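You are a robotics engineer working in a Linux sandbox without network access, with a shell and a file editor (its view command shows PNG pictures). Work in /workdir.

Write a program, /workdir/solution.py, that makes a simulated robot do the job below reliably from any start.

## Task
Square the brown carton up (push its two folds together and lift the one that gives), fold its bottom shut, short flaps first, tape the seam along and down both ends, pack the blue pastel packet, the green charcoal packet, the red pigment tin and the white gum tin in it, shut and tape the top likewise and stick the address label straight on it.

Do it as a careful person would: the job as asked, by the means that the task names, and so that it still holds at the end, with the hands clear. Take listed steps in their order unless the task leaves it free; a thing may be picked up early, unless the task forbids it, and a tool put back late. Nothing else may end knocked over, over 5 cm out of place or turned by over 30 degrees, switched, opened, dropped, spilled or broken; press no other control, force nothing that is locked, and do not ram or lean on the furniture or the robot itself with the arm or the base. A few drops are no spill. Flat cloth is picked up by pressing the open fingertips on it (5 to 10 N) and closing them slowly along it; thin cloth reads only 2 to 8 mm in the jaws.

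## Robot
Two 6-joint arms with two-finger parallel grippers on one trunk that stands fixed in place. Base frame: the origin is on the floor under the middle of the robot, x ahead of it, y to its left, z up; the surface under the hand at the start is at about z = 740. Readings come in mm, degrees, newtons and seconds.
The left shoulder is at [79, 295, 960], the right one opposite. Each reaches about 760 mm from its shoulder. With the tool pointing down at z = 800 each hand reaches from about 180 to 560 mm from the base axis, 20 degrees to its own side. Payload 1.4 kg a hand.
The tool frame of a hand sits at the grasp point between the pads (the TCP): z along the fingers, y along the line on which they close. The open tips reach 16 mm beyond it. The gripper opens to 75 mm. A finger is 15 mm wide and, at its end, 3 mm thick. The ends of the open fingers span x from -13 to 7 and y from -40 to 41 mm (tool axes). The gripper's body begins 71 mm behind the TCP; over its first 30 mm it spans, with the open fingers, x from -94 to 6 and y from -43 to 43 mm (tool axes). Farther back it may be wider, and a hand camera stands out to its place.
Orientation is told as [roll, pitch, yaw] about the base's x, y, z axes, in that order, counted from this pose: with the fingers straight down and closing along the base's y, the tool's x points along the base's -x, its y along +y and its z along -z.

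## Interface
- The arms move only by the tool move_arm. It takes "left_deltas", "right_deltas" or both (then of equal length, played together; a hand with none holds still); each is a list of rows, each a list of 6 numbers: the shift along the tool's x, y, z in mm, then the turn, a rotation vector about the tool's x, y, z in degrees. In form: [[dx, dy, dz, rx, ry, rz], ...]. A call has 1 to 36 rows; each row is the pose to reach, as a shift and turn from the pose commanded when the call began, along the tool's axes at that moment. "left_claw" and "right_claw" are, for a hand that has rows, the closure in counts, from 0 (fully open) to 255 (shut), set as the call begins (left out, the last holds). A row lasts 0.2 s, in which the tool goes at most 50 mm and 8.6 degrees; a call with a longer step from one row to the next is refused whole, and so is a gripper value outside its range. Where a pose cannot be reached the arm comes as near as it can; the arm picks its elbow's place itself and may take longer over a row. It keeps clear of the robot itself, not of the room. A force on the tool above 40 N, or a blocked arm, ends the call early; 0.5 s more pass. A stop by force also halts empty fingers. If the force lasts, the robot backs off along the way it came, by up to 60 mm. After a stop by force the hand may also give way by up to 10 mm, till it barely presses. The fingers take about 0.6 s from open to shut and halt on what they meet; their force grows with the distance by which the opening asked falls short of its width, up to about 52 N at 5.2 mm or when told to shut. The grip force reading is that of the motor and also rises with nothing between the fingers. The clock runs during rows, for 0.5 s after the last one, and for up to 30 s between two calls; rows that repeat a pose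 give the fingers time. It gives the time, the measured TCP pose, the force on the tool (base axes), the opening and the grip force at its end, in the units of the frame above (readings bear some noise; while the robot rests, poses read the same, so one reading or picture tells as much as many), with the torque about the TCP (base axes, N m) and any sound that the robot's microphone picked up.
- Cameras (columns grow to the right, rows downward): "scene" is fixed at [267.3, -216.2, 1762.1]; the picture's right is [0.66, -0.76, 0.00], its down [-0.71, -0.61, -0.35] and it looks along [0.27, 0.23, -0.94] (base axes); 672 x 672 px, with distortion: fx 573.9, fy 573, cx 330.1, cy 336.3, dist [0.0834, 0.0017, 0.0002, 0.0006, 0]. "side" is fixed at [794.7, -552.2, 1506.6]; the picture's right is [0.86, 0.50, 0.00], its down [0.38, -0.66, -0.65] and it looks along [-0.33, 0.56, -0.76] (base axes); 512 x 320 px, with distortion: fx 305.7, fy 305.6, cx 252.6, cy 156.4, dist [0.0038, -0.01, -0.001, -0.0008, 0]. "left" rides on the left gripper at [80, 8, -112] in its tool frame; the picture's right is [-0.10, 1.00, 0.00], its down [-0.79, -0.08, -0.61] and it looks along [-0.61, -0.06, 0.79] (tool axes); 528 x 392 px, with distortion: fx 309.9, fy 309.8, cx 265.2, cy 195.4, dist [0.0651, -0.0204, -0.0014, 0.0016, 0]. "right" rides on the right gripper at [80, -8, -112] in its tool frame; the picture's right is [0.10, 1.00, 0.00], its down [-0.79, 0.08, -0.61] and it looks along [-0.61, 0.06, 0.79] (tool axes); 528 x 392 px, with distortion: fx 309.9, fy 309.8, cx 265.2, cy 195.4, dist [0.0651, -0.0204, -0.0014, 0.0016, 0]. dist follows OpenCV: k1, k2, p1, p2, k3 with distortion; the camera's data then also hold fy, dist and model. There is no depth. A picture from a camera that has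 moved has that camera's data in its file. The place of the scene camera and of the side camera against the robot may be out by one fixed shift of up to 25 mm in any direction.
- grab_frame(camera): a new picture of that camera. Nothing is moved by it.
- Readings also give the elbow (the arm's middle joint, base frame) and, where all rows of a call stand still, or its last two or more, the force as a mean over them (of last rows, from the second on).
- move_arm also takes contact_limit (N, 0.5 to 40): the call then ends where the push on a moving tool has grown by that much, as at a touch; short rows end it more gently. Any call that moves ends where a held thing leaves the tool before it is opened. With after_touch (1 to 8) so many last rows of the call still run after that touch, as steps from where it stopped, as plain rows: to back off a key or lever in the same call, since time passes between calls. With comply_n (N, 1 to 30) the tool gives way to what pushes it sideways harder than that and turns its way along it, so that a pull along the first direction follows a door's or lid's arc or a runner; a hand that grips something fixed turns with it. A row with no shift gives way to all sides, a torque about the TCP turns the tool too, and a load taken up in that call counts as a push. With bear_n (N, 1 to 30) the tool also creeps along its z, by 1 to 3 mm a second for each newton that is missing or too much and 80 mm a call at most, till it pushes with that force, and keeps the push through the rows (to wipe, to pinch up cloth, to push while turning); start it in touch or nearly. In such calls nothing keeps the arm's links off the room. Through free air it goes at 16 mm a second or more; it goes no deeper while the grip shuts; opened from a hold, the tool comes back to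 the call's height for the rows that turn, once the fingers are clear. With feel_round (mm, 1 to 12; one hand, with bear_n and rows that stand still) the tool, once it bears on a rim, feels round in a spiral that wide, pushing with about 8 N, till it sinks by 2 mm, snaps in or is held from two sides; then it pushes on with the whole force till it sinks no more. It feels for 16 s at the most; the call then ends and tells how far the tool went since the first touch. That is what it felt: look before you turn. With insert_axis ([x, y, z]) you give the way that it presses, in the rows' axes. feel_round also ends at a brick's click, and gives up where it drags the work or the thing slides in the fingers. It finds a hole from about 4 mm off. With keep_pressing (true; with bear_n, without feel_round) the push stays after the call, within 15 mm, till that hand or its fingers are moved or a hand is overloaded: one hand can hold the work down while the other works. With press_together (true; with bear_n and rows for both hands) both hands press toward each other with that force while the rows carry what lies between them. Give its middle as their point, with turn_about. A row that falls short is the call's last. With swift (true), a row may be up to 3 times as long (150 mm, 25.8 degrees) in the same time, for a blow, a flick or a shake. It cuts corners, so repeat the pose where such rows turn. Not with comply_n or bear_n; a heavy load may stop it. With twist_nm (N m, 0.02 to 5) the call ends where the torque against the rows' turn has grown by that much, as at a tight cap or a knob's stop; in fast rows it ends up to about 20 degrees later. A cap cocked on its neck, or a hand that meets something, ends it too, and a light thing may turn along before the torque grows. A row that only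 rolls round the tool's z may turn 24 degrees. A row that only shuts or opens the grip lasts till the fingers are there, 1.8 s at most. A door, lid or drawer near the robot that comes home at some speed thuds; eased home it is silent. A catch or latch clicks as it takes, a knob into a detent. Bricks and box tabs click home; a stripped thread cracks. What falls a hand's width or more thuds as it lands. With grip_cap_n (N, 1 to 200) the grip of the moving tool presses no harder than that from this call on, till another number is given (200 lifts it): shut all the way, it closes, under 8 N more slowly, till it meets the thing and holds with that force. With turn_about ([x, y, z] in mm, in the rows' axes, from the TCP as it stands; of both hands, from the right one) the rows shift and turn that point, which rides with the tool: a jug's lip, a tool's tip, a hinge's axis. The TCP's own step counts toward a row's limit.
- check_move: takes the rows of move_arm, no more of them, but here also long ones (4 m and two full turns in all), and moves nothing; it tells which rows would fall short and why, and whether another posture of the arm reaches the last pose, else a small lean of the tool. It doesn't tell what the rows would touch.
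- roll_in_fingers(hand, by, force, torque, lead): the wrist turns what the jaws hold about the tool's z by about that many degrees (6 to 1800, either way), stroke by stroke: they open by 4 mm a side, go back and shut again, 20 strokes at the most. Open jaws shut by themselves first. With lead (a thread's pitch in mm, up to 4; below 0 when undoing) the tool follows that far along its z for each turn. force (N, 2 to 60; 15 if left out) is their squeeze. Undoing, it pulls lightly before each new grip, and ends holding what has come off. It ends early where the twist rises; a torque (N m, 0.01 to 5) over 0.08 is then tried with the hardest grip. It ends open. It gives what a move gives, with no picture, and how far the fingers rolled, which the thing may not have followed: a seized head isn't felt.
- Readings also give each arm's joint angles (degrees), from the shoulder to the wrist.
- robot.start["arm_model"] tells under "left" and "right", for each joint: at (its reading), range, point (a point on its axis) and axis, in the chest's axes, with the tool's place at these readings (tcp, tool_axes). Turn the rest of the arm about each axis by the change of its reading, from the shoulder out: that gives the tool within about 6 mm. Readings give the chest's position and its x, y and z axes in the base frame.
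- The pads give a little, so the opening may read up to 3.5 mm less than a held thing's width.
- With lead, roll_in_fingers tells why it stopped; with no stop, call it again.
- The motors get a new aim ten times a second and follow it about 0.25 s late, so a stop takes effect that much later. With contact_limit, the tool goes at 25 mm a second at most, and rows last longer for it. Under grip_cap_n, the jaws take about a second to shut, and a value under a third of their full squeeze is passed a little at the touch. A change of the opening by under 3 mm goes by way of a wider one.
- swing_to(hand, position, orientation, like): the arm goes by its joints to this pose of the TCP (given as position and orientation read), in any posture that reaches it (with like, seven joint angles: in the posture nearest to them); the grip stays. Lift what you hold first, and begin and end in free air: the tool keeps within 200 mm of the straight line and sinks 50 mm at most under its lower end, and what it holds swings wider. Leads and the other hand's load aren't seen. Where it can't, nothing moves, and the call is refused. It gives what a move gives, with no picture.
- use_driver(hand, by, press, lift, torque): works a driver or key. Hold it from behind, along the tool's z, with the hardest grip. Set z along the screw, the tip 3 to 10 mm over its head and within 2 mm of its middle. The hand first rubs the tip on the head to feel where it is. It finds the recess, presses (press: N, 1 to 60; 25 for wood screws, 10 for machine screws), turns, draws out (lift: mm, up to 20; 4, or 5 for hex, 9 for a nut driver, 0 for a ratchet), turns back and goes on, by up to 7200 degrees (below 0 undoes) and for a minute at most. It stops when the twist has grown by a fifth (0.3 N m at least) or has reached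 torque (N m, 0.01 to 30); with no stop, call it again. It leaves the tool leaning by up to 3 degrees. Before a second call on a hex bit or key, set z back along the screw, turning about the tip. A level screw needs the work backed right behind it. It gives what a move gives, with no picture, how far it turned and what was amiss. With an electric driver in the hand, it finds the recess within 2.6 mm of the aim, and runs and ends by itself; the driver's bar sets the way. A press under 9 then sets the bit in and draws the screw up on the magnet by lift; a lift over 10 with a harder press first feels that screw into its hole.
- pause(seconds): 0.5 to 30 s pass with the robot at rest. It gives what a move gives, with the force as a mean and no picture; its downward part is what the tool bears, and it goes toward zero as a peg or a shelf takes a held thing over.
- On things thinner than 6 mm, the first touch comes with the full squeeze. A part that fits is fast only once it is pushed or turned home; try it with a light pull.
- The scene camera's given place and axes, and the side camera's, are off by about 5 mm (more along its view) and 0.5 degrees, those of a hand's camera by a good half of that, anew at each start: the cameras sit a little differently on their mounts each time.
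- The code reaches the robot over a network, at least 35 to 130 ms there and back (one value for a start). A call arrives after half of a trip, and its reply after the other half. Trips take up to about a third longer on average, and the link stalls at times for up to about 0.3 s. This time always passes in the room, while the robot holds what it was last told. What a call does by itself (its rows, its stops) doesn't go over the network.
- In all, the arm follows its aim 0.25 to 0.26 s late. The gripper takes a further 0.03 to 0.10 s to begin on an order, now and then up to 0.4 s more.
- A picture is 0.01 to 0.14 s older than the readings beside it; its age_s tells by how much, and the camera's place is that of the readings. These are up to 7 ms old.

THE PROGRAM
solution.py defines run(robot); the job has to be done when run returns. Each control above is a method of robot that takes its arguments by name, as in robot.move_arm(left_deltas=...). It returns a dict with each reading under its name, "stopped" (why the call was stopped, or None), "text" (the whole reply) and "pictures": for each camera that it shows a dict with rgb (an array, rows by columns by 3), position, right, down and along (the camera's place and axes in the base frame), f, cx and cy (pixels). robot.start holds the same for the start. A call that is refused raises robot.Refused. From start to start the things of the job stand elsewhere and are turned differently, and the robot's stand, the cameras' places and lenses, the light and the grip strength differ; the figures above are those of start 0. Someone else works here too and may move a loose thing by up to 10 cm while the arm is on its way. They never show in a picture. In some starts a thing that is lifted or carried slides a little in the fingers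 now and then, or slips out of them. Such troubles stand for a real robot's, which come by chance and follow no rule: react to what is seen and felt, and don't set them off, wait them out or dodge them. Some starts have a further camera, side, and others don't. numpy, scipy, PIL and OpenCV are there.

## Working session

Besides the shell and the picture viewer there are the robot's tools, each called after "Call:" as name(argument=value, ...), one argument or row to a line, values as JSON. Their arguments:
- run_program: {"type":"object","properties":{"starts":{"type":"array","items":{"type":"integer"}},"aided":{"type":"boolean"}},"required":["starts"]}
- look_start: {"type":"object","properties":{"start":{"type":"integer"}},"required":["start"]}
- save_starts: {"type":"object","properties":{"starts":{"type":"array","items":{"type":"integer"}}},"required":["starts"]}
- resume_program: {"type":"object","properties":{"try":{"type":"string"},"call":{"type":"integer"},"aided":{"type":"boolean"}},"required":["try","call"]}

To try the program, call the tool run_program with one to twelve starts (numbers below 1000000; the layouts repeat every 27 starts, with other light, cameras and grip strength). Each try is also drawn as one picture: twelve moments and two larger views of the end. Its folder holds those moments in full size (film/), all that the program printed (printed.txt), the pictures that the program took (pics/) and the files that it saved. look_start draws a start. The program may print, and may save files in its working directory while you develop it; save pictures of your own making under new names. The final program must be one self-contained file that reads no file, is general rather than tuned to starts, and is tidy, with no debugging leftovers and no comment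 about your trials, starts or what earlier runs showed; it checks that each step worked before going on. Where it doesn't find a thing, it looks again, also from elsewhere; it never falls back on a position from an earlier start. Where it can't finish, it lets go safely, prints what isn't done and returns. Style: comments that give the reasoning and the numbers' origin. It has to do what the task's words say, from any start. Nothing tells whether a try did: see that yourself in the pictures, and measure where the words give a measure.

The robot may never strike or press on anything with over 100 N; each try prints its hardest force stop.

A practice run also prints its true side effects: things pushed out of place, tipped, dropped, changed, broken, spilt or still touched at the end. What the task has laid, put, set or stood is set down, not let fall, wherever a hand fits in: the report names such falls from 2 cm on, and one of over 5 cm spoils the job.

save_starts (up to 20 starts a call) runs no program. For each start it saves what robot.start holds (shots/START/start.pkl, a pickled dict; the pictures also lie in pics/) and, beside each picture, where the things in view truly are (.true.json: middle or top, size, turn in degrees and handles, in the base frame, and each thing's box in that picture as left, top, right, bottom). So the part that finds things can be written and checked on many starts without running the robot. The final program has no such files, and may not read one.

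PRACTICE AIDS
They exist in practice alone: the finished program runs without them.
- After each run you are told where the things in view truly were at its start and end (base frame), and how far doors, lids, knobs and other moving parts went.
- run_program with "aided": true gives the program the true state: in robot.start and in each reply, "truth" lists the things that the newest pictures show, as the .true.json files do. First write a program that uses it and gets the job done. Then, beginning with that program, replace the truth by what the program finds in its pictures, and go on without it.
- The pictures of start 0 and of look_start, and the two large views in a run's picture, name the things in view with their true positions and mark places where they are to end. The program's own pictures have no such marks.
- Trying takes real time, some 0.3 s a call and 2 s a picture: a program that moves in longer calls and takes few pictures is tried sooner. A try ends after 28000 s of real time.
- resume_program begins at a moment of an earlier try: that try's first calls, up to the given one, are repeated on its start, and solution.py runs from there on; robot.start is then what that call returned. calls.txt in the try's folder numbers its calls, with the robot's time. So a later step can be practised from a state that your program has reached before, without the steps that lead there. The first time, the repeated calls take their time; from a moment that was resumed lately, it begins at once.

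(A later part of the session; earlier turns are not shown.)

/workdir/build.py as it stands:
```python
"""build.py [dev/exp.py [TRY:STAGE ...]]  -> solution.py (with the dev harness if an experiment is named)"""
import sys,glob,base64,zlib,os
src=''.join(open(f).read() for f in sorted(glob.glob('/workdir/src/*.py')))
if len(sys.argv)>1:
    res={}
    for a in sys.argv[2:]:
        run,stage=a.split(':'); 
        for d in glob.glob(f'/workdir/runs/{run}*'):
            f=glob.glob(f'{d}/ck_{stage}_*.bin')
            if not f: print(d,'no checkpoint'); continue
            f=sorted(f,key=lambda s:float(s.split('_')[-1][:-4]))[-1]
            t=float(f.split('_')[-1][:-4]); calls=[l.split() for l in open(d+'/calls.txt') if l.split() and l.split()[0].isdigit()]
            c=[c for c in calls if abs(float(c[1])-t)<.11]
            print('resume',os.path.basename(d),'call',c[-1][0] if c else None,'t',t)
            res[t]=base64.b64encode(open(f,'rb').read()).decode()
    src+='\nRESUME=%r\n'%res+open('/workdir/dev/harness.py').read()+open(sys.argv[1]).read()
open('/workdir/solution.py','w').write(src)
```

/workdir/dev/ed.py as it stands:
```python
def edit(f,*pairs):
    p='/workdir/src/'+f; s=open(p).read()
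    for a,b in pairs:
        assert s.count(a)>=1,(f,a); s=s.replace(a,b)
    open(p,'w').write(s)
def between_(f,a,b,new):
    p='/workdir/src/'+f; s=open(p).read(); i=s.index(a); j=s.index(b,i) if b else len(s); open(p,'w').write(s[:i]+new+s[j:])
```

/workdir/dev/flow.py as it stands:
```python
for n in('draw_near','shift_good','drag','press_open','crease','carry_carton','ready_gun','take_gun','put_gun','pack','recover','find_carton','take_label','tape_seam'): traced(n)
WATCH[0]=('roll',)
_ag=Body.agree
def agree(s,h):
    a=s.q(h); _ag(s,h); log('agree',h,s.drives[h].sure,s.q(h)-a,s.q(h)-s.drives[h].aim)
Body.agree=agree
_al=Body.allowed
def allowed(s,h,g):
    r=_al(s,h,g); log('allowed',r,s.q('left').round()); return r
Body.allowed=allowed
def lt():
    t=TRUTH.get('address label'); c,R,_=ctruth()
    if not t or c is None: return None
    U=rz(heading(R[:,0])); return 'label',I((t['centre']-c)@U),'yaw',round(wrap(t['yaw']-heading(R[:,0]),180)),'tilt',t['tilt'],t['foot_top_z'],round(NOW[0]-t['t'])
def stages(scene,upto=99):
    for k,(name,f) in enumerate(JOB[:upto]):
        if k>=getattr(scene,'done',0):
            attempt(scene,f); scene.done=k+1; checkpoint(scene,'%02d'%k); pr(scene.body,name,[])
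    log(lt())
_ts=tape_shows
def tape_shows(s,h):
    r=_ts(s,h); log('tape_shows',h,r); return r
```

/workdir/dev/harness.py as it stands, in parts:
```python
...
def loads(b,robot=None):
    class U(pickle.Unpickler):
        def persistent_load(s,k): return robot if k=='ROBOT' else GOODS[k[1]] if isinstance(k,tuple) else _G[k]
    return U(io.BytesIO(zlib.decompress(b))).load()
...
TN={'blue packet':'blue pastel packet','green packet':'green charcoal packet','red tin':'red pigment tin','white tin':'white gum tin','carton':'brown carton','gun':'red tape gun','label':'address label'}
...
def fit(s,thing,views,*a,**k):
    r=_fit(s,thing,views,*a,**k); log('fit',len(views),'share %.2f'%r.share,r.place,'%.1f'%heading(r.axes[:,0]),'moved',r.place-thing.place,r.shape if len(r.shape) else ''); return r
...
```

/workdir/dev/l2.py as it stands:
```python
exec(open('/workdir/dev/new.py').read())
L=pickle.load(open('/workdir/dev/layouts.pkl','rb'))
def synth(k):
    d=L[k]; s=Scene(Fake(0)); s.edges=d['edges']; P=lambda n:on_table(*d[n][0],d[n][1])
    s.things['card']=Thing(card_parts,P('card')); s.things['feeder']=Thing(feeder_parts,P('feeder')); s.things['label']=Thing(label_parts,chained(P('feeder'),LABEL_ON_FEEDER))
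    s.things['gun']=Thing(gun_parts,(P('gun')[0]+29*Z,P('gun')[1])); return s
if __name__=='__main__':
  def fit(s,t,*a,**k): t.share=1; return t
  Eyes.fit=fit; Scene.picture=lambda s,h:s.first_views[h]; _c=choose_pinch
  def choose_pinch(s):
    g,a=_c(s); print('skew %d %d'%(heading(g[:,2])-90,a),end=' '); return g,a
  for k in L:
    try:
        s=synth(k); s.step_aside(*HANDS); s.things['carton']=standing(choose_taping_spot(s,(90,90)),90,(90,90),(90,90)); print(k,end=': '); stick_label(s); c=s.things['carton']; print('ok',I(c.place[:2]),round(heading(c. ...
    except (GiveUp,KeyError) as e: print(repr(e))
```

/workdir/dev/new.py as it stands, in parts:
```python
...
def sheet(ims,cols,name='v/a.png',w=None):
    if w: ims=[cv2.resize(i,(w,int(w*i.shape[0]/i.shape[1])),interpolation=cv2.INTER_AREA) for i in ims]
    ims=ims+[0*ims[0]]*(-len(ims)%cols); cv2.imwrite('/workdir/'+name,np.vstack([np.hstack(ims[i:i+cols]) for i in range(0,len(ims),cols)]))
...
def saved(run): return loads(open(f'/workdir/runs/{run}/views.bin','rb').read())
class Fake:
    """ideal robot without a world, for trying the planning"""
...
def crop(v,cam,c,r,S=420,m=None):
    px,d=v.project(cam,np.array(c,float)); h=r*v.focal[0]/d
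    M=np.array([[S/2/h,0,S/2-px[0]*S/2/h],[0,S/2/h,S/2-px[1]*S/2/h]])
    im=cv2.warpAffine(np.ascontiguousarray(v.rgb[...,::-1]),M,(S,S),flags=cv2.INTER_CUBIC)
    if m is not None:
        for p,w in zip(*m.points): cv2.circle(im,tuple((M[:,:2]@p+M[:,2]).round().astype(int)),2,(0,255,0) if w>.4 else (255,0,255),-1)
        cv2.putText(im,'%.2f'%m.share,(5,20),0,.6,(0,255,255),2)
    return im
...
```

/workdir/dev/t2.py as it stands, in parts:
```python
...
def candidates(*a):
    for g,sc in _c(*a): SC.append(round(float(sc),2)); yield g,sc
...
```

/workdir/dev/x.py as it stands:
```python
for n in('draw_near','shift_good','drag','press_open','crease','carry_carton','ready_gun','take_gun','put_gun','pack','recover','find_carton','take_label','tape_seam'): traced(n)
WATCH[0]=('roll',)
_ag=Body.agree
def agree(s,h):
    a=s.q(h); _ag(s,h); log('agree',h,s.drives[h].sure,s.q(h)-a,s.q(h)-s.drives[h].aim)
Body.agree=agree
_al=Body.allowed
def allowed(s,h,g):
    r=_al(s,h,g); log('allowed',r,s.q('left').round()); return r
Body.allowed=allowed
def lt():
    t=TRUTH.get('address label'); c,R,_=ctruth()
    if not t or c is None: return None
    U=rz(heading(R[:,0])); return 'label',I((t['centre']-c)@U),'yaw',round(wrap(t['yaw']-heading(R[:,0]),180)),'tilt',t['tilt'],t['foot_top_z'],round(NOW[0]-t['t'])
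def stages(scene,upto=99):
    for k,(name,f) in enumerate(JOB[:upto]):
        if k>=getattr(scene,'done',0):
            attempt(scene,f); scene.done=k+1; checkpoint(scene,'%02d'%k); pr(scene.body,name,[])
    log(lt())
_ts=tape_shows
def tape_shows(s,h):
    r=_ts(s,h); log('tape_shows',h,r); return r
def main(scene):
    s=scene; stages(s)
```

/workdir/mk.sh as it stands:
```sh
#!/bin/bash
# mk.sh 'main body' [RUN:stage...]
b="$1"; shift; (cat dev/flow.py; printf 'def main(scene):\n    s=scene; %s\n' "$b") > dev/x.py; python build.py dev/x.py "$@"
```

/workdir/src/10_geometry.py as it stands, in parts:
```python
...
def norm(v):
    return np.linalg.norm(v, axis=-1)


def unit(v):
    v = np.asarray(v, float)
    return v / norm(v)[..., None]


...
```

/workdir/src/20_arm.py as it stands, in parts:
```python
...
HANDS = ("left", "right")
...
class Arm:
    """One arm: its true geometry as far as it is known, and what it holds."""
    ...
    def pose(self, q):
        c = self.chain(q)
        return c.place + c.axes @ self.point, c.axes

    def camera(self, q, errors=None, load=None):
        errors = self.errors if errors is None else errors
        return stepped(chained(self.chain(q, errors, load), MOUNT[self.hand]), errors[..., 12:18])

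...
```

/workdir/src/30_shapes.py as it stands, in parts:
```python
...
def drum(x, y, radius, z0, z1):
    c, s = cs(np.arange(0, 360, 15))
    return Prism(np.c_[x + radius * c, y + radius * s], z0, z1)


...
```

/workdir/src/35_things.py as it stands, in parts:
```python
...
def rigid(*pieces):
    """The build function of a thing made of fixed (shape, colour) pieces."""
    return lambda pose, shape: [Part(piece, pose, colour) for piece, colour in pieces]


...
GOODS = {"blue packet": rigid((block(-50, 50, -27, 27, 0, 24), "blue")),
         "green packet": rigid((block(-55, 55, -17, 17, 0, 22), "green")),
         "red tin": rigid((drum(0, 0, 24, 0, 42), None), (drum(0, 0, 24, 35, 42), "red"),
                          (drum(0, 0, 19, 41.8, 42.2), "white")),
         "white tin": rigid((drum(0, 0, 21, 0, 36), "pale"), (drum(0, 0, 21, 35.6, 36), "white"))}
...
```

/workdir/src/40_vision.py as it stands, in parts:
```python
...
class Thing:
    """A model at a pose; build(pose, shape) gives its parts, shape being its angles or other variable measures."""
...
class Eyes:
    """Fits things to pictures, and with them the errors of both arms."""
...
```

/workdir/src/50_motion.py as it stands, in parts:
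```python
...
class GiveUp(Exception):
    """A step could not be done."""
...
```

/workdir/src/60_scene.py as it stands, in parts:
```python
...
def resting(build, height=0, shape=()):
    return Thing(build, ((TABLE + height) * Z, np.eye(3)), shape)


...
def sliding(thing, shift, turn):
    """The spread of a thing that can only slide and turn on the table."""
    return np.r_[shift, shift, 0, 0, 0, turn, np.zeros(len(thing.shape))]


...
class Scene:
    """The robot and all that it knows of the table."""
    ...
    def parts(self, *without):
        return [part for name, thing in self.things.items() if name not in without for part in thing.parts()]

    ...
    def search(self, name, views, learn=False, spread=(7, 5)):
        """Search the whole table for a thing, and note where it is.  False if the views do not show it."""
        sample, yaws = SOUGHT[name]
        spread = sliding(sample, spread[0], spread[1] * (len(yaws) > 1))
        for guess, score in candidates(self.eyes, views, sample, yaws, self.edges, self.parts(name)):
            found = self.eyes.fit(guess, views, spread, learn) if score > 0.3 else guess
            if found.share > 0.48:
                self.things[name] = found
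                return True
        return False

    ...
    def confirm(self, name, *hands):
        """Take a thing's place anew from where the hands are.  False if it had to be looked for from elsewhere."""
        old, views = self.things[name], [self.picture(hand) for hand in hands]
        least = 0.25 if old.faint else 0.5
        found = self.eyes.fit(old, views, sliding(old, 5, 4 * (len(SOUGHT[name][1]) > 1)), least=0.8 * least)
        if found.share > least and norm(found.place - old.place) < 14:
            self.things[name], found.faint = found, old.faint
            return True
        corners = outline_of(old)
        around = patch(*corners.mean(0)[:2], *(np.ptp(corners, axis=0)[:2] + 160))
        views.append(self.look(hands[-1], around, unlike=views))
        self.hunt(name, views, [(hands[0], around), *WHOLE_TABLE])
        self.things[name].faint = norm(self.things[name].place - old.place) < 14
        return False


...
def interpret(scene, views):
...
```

View /workdir/v/a.png

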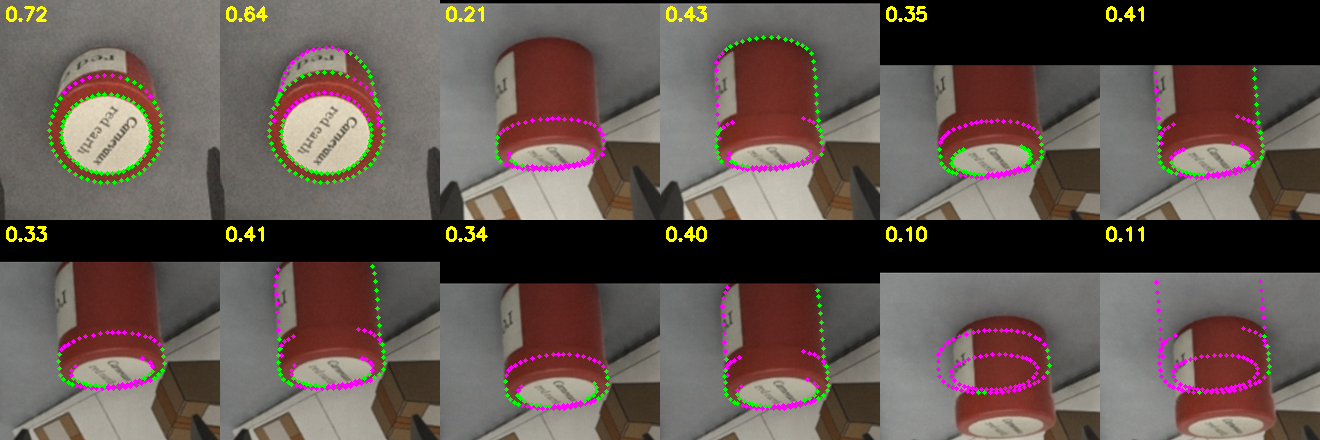

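```bash
cd /workdir && cat > dev/t8.py <<'E'
exec(open('/workdir/dev/new.py').read())
D={'red tin':[],'white tin':[]}
for run in sorted(os.listdir('runs')):
    if not run[:3] in ('064',): continue
    try: V,T=saved(run)
    except Exception as e: continue
    for t,names,b in V:
        if 'confirm' not in names or 'look' in names: continue
        view,errs,cov,things=loads(b); arms={h:Arm(h) for h in HANDS}; E=Eyes(arms); E.cov=cov
        for h in HANDS: arms[h].errors=errs[h]
        for n in D:
            if n not in things: continue
            tin=things[n]; tip=arms[view.hand].pose(view.q)[0]
            if norm((tip-tin.place)[:2])>30 or (run=='064_start22' and (228<t<230 or 271<t<275)) or (run=='064_start25' and 136.5<t<141): continue
            D[n].append((view,E,tin,np.degrees(np.arcsin(unit(E.camera(view)[0]-tin.place-21*Z)[2])),run[4:],t))
def red(p): return rigid((drum(0,0,p[0],p[1],p[2]),'red'),(drum(0,0,p[3],p[2],p[4]),'red'),(drum(0,0,p[5],p[6]-.2,p[6]+.2),'white'))
def score(b,n):
    s=np.array([E.fit(Thing(b,t.pose),[v],sliding(t,5,0),least=.1).share for v,E,t,*_ in D[n]]); low=np.array([d[3]<50 for d in D[n]])
    return (s[low].mean()+s[~low].mean())/2 if low.any() else s.mean(),s
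p=np.array([23,0,33,24,41.5,18,42.]); best,s=score(red(p),'red tin'); print(best,s)
for step in (1,1,.5):
    for i in range(7):
        for d in (step,-step):
            q=p.copy(); q[i]+=d*(2 if i in (1,2) else 1); sc,s_=score(red(q),'red tin')
            if sc>best+.002: best,p,s=sc,q,s_; break
    print(best,p,s,flush=True)
print('white',score(GOODS['white tin'],'white tin')[1],[round(d[3]) for d in D['white tin']])
ims=[crop(v,E.camera(v),t.place+21*Z,50,220,E.fit(Thing(red(p),t.pose),[v],sliding(t,5,0),least=.1).matches[0]) for v,E,t,*_ in sorted(D['red tin'],key=lambda d:d[3])[:18:2]]
ims+=[crop(v,E.camera(v),t.place+21*Z,50,220,E.fit(t,[v],sliding(t,5,0),least=.1).matches[0]) for v,E,t,*_ in sorted(D['white tin'],key=lambda d:d[3])[:18:2]]
sheet(ims,6)
E
time python dev/t8.py
```

```text
0.624601491572398 [0.73 0.77 0.72 0.74 0.75 0.8  0.74 0.46 0.51 0.5  0.48 0.61 0.63 0.65 0.69 0.76 0.69 0.4  0.46 0.71 0.74 0.82 0.74 0.75 0.59]
0.6400536691364471 [23.   0.  31.  24.  40.5 18.  42. ] [0.72 0.78 0.76 0.8  0.75 0.8  0.8  0.46 0.5  0.49 0.48 0.6  0.66 0.68 0.72 0.78 0.75 0.42 0.49 0.74 0.76 0.85 0.8  0.79 0.59]
0.6471166664023587 [23.   0.  29.  24.  40.5 18.  42. ] [0.71 0.78 0.73 0.77 0.72 0.8  0.77 0.47 0.54 0.53 0.51 0.62 0.66 0.67 0.7  0.77 0.74 0.41 0.48 0.72 0.74 0.86 0.77 0.76 0.66]
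0.6585750513136477 [23.  -1.  29.  24.  41.  18.5 42. ] [0.7  0.77 0.74 0.79 0.77 0.81 0.78 0.49 0.54 0.53 0.53 0.65 0.68 0.68 0.72 0.78 0.77 0.39 0.47 0.75 0.75 0.83 0.79 0.77 0.66]
white [0.61 0.73 0.63 0.8  0.82 0.79 0.82 0.78 0.55 0.68 0.62 0.64 0.61 0.63 0.77 0.76 0.81 0.47 0.7  0.8  0.82 0.79 0.81 0.   0.73] [29, 65, 29, 63, 65, 65, 64, 66, 65, 64, 64, 64, 64, 65, 65, 65, 64, 20, 26, 66, 64, 64, 64, 35, 36]
real	0m32.364s
user	0m32.259s
sys	0m0.274s
```

View /workdir/v/a.png

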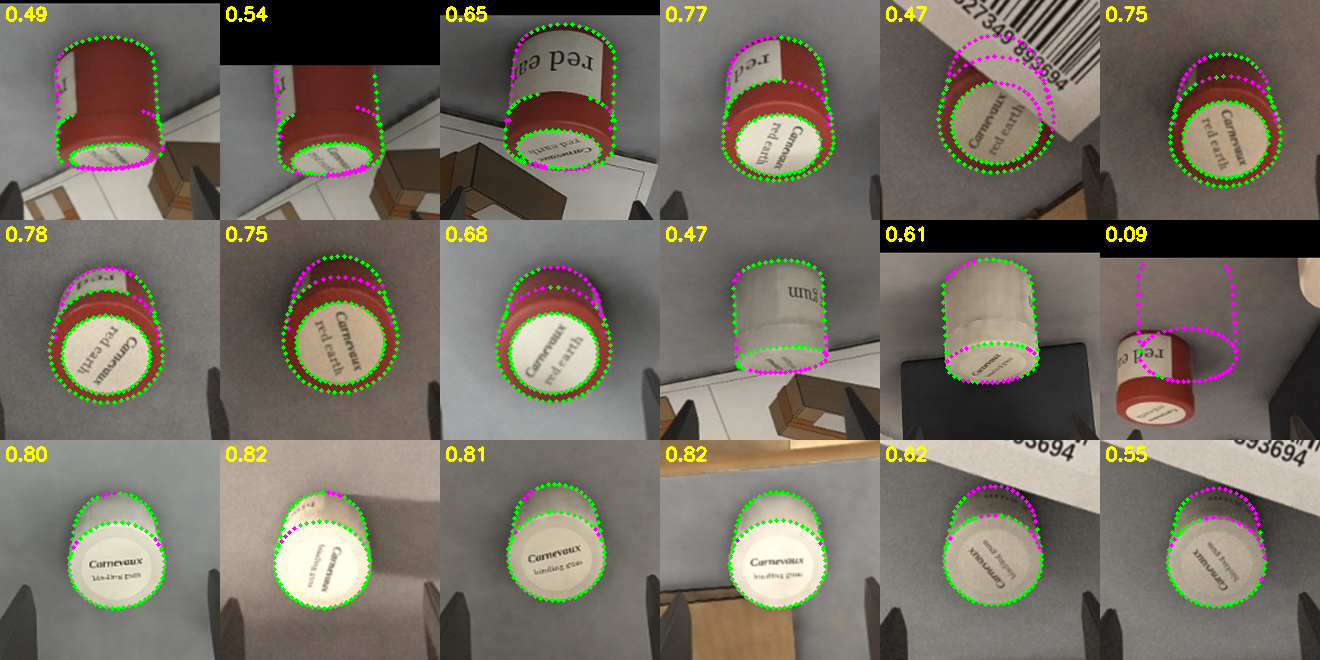

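```bash
cd /workdir && cat src/45_finding.py dev/t2.py; cat > /tmp/e3.py <<'E'
exec(open('/workdir/dev/ed.py').read())
edit('35_things.py',("""(drum(0, 0, 24, 0, 42), None), (drum(0, 0, 24, 35, 42), "red"),
                          (drum(0, 0, 19, 41.8, 42.2), "white")),""","""(drum(0, 0, 24, 0, 42), None), (drum(0, 0, 23, 0, 29), "red"), (drum(0, 0, 24, 29, 41), "red"),
                          (drum(0, 0, 18.5, 41.8, 42.2), "white")),"""))
edit('60_scene.py',("""        least = 0.25 if old.faint else 0.5
""","""        # Half of a straight outline still fits after a shift along it; of a round one, hardly any does.
        least = 0.25 if old.faint else 0.38 if "tin" in name else 0.5
"""))
E
python /tmp/e3.py
```

```text
# ---------------------------------------------------------------- finding things on the table

# The table as a plan of square cells; rows run along x, columns along y.
CELL = 4.0
PLAN = np.stack(np.meshgrid(np.arange(110, 950, CELL), np.arange(-760, 600, CELL), [0.0], indexing="ij"), -1)[:, :, 0]


def corners_of(part):
    return part.pose[0] + part.shape.corners @ part.pose[1].T


def outline_of(thing):
    return np.vstack([corners_of(part) for part in thing.parts()])


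def colour_plan(eyes, views, colour, height, known=()):
    """How far the views agree, from 0 to 1, that each cell has the colour; known parts are looked past."""
    total, count = 0, 0.5
    for view in views:
        camera = eyes.camera(view)
        covered = np.zeros(view.free.shape, np.float32)
        # What has no colour in the model, as the card at the back, can only be mistaken for something white.
        for part in (part for part in known if part.colour or colour == "white"):
            corners, depths = view.project(camera, corners_of(part))
            if depths.min() > 20:
                cv2.fillConvexPoly(covered, cv2.convexHull(corners.astype(np.int32)), 1)
        pixels, depth = view.project(camera, PLAN + height * Z)
        seen = view.shows(pixels, depth) & (view.sample(covered, pixels) == 0)
        total = total + seen * likeness(colour, view.sample(view.image, pixels))
        count = count + seen
    return (total / count).astype(np.float32)


def table_edges(eyes, views):
    """x of the table's front edge and y of its left one: where the plan turns grey along most of a line."""
    grey = colour_plan(eyes, views, "grey", TABLE)
    xs, ys = PLAN[:, 0, 0], PLAN[0, :, 1]
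    step = np.r_[-np.linspace(0.2, 1, 8), np.linspace(1, 0.2, 8)]
    front = xs[np.correlate(grey[xs < 500][:, np.abs(ys + 100) < 500].mean(1), step).argmax() + 8] - CELL / 2
    near = (xs > front + 20) & (xs < 540)
    return front, ys[ys > 350][np.correlate(grey[near][:, ys > 350].mean(0), step).argmin() + 8] - CELL / 2


def candidates(eyes, views, thing, yaws, edges, known):
    """Poses at which the thing's footprint has its colours and the band round it has not, the best first."""
    scores = np.zeros((len(yaws), *PLAN.shape[:2]), np.float32)
    for colour in sorted({part.colour for part in thing.parts()} - {None, "pale"}):
        pieces = [corners_of(part) - thing.place for part in thing.parts() if part.colour == colour]
        corners = np.vstack(pieces)
        # A white thing shows best by its lit top, the others by their sides.
        height = corners[:, 2].max() if colour == "white" else corners[:, 2].mean()
        plan = colour_plan(eyes, views, colour, thing.place[2] + height, known)
        # The floor tells nothing: it is as brown as a carton that juts out over it.
        plan[(PLAN[..., 0] < edges[0]) | (PLAN[..., 1] > edges[1])] = 0.5 * (colour == "brown")
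        half = int(norm(corners).max() / CELL) + 6
        for score, yaw in zip(scores, yaws):
            inside = np.zeros((2 * half + 1,) * 2, np.float32)
            for piece in pieces:
                cells = (piece @ rz(yaw).T)[:, 1::-1] / CELL + half
                cv2.fillConvexPoly(inside, cv2.convexHull((16 * cells).astype(np.int32)), 1, shift=4)
            band = cv2.dilate(inside, np.ones((9, 9))) - inside
            score += cv2.filter2D(plan, -1, inside / inside.sum() - band / band.sum(), borderType=cv2.BORDER_REPLICATE)
    for _ in range(3):
        k, i, j = np.unravel_index(scores.argmax(), scores.shape)
        yield Thing(thing.build, (PLAN[i, j] + thing.place[2] * Z, rz(yaws[k]) @ thing.axes), thing.shape), scores.max()
        scores[:, norm(PLAN - PLAN[i, j]) < 40] = -1
exec(open('/workdir/dev/new.py').read())
_c=candidates
def candidates(*a):
    for g,sc in _c(*a): SC.append(round(float(sc),2)); yield g,sc
for k in map(int,sys.argv[1:]):
    try: V,T=saved(f'037_start{k}')
    except Exception as e: print(k,e); continue
    s=Scene(Fake(0)); SC=[]; s.look=lambda *a,**kw:(_ for _ in ()).throw(GiveUp('needs look')); s.body.travel=lambda *a,**kw:None
    try: interpret(s,list(V)); print(k,SC,[(n[:3],round(norm((s.things[n].place-T[TN[n]]['centre'])[:2]))) for n in GOODS],flush=True)
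    except GiveUp as e: print(k,SC,e,list(s.things),flush=True)
```

```bash
cd /workdir && ls -d runs/037_start* | sed 's/.*start//' | tr '\n' ' '; sed -i "s/(n\[:3\],round(norm((s.things\[n\].place-T\[TN\[n\]\]\['centre'\])\[:2\])))/(n[:3],round(norm((s.things[n].place-T[TN[n]]['centre'])[:2])),round(float(s.things[n].share),2))/" dev/t2.py; K=$(ls -d runs/037_start* | sed 's/.*start//' | sort -n); (python dev/t2.py $(echo $K | cut -d' ' -f1-6) > /tmp/a1 2>&1 &) ; python dev/t2.py $(echo $K | cut -d' ' -f7-12) > /tmp/a2 2>&1; sleep 8; cat /tmp/a1 /tmp/a2
```

```text
1 12 18 19 23 24 5 8 1 [0.51, 1.33, 0.28, 0.77, 0.6, 0.75, 1.01, 0.71] [('blu', 4, 0.81), ('gre', 4, 0.66), ('red', 5, 0.62), ('whi', 6, 0.7)]
23 [0.65, 0.98, 0.19, 0.71, 0.64, 0.76, 0.99, 0.76] [('blu', 8, 0.71), ('gre', 10, 0.83), ('red', 11, 0.66), ('whi', 9, 0.81)]
Traceback (most recent call last):
  File "/workdir/dev/t2.py", line 9, in <module>
    try: interpret(s,list(V)); print(k,SC,[(n[:3],round(norm((s.things[n].place-T[TN[n]]['centre'])[:2])),round(float(s.things[n].share),2)) for n in GOODS],flush=True)
         ~~~~~~~~~^^^^^^^^^^^
  File "/workdir/src/60_scene.py", line 187, in interpret
    scene.edges = table_edges(eyes, views)[0] + 15, 600
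                  ~~~~~~~~~~~^^^^^^^^^^^^^
  File "/workdir/src/45_finding.py", line 38, in table_edges
    grey = colour_plan(eyes, views, "grey", TABLE)
  File "/workdir/src/45_finding.py", line 33, in colour_plan
    return (total / count).astype(np.float32)
           ^^^^^^^^^^^^^^^^^^^^^^
AttributeError: 'float' object has no attribute 'astype'
```

```bash
cd /workdir && (python dev/t2.py 1 5 8 12 > /tmp/a1 2>&1 &) ; python dev/t2.py 18 19 23 24 > /tmp/a2 2>&1; sleep 8; cat /tmp/a1 /tmp/a2 | cut -c1-200
```

```text
1 [0.51, 1.33, 0.28, 0.77, 0.6, 0.75, 1.01, 0.71] [('blu', 4, 0.81), ('gre', 4, 0.66), ('red', 5, 0.62), ('whi', 6, 0.7)]
5 [0.56, 1.2, 0.12, 0.64, 0.6, 0.74, 1.09, 0.7] [('blu', 17, 0.72), ('gre', 17, 0.77), ('red', 17, 0.61), ('whi', 16, 0.73)]
8 [0.53, 1.02, 0.21, 0.64, 0.62, 0.76, 0.85, 0.55, 0.2] needs look ['carton', 'gun', 'card', 'label', 'feeder', 'blue packet', 'green packet']
12 [0.51, 1.01, 0.26, 0.68, 0.67, 0.72, 0.98, 0.75] [('blu', 5, 0.84), ('gre', 6, 0.74), ('red', 4, 0.66), ('whi', 5, 0.8)]
18 [0.62, 0.99, 0.26, 0.62, 0.65, 0.76, 1.08, 0.72] [('blu', 2, 0.82), ('gre', 1, 0.72), ('red', 3, 0.71), ('whi', 1, 0.76)]
19 [0.59, 0.84, 0.23, 0.56, 0.66, 0.77, 1.01, 0.66] [('blu', 3, 0.86), ('gre', 3, 0.75), ('red', 3, 0.72), ('whi', 3, 0.78)]
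18 [0.62, 0.99, 0.26, 0.62, 0.65, 0.76, 1.08, 0.72] [('blu', 2, 0.82), ('gre', 1, 0.72), ('red', 3, 0.71), ('whi', 1, 0.76)]
19 [0.59, 0.84, 0.23, 0.56, 0.66, 0.77, 1.01, 0.66] [('blu', 3, 0.86), ('gre', 3, 0.75), ('red', 3, 0.72), ('whi', 3, 0.78)]
23 [0.65, 0.98, 0.19, 0.71, 0.64, 0.76, 0.99, 0.76] [('blu', 8, 0.71), ('gre', 10, 0.83), ('red', 11, 0.66), ('whi', 9, 0.81)]
Traceback (most recent call last):
  File "/workdir/dev/t2.py", line 9, in <module>
    try: interpret(s,list(V)); print(k,SC,[(n[:3],round(norm((s.things[n].place-T[TN[n]]['centre'])[:2])),round(float(s.things[n].share),2)) for n in GOODS],flush=True)
         ~~~~~~~~~^^^^^^^^^^^
  File "/workdir/src/60_scene.py", line 187, in interpret
    scene.edges = table_edges(eyes, views)[0] + 15, 600
                  ~~~~~~~~~~~^^^^^^^^^^^^^
  File "/workdir/src/45_finding.py", line 38, in table_edges
    grey = colour_plan(eyes, views, "grey", TABLE)
  File "/workdir/src/45_finding.py", line 33, in colour_plan
    return (total / count).astype(np.float32)
           ^^^^^^^^^^^^^^^^^^^^^^
AttributeError: 'float' object has no attribute 'astype'
```

```bash
cd /workdir && cat > /tmp/t.py <<'E'
exec(open('/workdir/dev/new.py').read())
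V,T=saved('037_start8'); s=Scene(Fake(0)); s.look=lambda *a,**kw:(_ for _ in ()).throw(GiveUp('needs look')); s.body.travel=lambda *a,**kw:None
try: interpret(s,list(V))
except GiveUp: pass
print(T[TN['red tin']]['centre'])
old=rigid((drum(0, 0, 24, 0, 42), None), (drum(0, 0, 24, 35, 42), "red"),(drum(0, 0, 19, 41.8, 42.2), "white"))
ims=[]
for b in (old,GOODS['red tin']):
    g,sc=next(candidates(s.eyes,V,resting(b),[0],s.edges,s.parts())); f=s.eyes.fit(g,V,sliding(g,7,0)); print(g.place,sc,f.place,f.share)
    ims+=[crop(V[k],s.eyes.camera(V[k]),f.place+21*Z,50,160,m) for k,m in f.matches.items() if m][:8]; ims+=[0*ims[0]]*(-len(ims)%8)
sheet(ims,8)
E
python /tmp/t.py
```

```text
[734.0, -86.0, 761.0]
[730. -96. 740.] 0.77289253 [729.99 -95.22 740.  ] 0.5207577486795961
[730. -96. 740.] 0.84901965 [732.42 -95.16 740.  ] 0.45370128350531524
```

View /workdir/v/a.png

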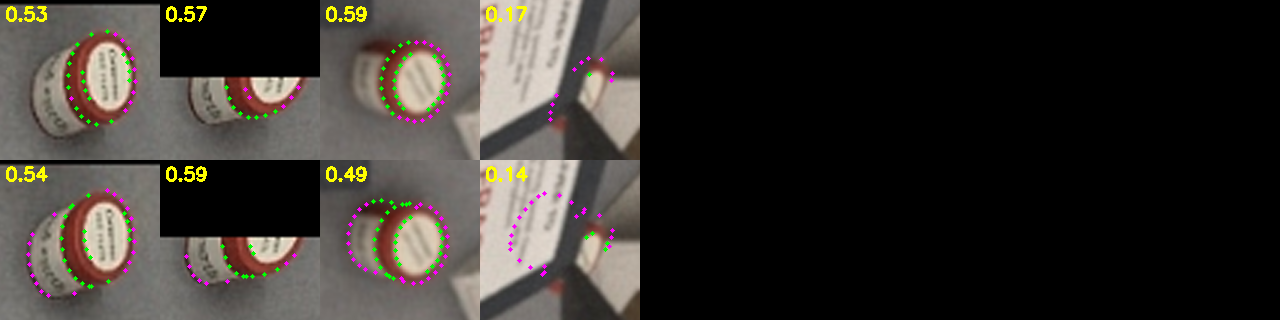

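```bash
cd /workdir && cat > /tmp/e3.py <<'E'
exec(open('/workdir/dev/ed.py').read())
edit('60_scene.py',("""            if found.share > 0.48:
""","""            # The plainer its colours stand out, the more of its outline may be hidden.
            if found.share + score / 5 > 0.58:
"""))
E
python /tmp/e3.py; python dev/t2.py 8; cat dev/g8.py | head -20; time python dev/g8.py 2>&1 | tail -25; ./mk.sh "stages(s)"
```

```text
8 [0.53, 1.02, 0.21, 0.64, 0.62, 0.76, 0.85, 0.62] [('blu', 9, 0.82), ('gre', 8, 0.79), ('red', 9, 0.45), ('whi', 9, 0.69)]
__name__='x'; exec(open('/workdir/dev/l2.py').read())
# whole job on an ideal robot
def fit(s,t,*a,**k): t.share=1; return t
Eyes.fit=fit; Scene.picture=lambda s,h:s.first_views[h]; Scene.holds=lambda s,h:True; log=lambda *a:None
_q=Body.q; Body.q=lambda s,h:s.drives[h].aim if hasattr(s,'drives') else _q(s,h); tape_shows=lambda *a:True
def dry(k,run):
    f=Fake(k); s=ck(run,'00',f)
    for h in HANDS: f.cmd[h]=s.body.drives[h].sent
    f.r=dict(s.body.reply); s.in_hand={}; s.lost={}; Drive.sure=True; Thing.faint=False; s.carton_doubts=[]
    global stand_up; _m=Fake.move_arm
    def mv(s,**k):
        r=_m(s,**k)
        for h in HANDS: r[h+'_opening']=max(r[h+'_opening'],2)
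        return r
    Fake.move_arm=mv
    for name,step in JOB[1:]:
        t=time.time(); attempt(s,step); print(name,round(f.t),round(time.time()-t),end='; ')
    return s
s=dry(0,'057_start1'); s.carton_doubts=[s.things['carton']]; recover(s)
  File "/workdir/dev/g8.py", line 19, in <module>
    s=dry(0,'057_start1'); s.carton_doubts=[s.things['carton']]; recover(s)
  File "/workdir/dev/g8.py", line 17, in dry
    t=time.time(); attempt(s,step); print(name,round(f.t),round(time.time()-t),end='; ')
                   ~~~~~~~^^^^^^^^
  File "/workdir/src/95_run.py", line 45, in attempt
    return step(scene, *details)
  File "/workdir/src/95_run.py", line 60, in clear_the_table
    attempt(scene, park, name)
    ~~~~~~~^^^^^^^^^^^^^^^^^^^
  File "/workdir/src/95_run.py", line 45, in attempt
    return step(scene, *details)
  File "/workdir/src/70_goods.py", line 185, in park
    if parking_merit(scene, name, scene.things[name].pose) > -0.25:
       ~~~~~~~~~~~~~^^^^^^^^^^^^^^^^^^^^^^^^^^^^^^^^^^^^^^
  File "/workdir/src/70_goods.py", line 128, in parking_merit
    from_zones = free_plan(carton_zones(scene), scene.edges)(points).min(-1)
                           ~~~~~~~~~~~~^^^^^^^
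  File "/workdir/src/65_places.py", line 65, in carton_zones
    working = np.vstack([carried(pose, FOOTPRINT) for pose in spots])
                         ~~~~~~~^^^^^^^^^^^^^^^^^
  File "/workdir/src/65_places.py", line 23, in carried
    return pose[0][..., None, :] + points @ transposed(pose[1])
           ~~~~~~~^^^^^^^^^^^^^^
TypeError: string indices must be integers, not 'tuple'
real	0m0.462s
user	0m0.579s
sys	0m0.056s
```

```bash
cd /workdir && sed -i "s/s.carton_doubts=\[\]$/s.carton_doubts=[]; s.packed={}; choose_places(s)/; s/057_start1/064_start21/" dev/g8.py && time python dev/g8.py 2>&1 | tail -25; ./mk.sh "stages(s)"
```

```text
clear the table 70 2; square the carton up 119 2; stand the carton up 142 1; fold the short bottom flaps 175 4; fold the long bottom flaps 227 3; tape the bottom 352 3; turn the carton over 424 2; pack the goods 540 1; fold the short top flaps 571 3; fold the long top flaps 622 2; tape the top 721 2; put the gun back 740 0; lay the label on 863 2; press the label on 916 0; real	0m27.925s
user	0m24.498s
sys	0m3.583s
```

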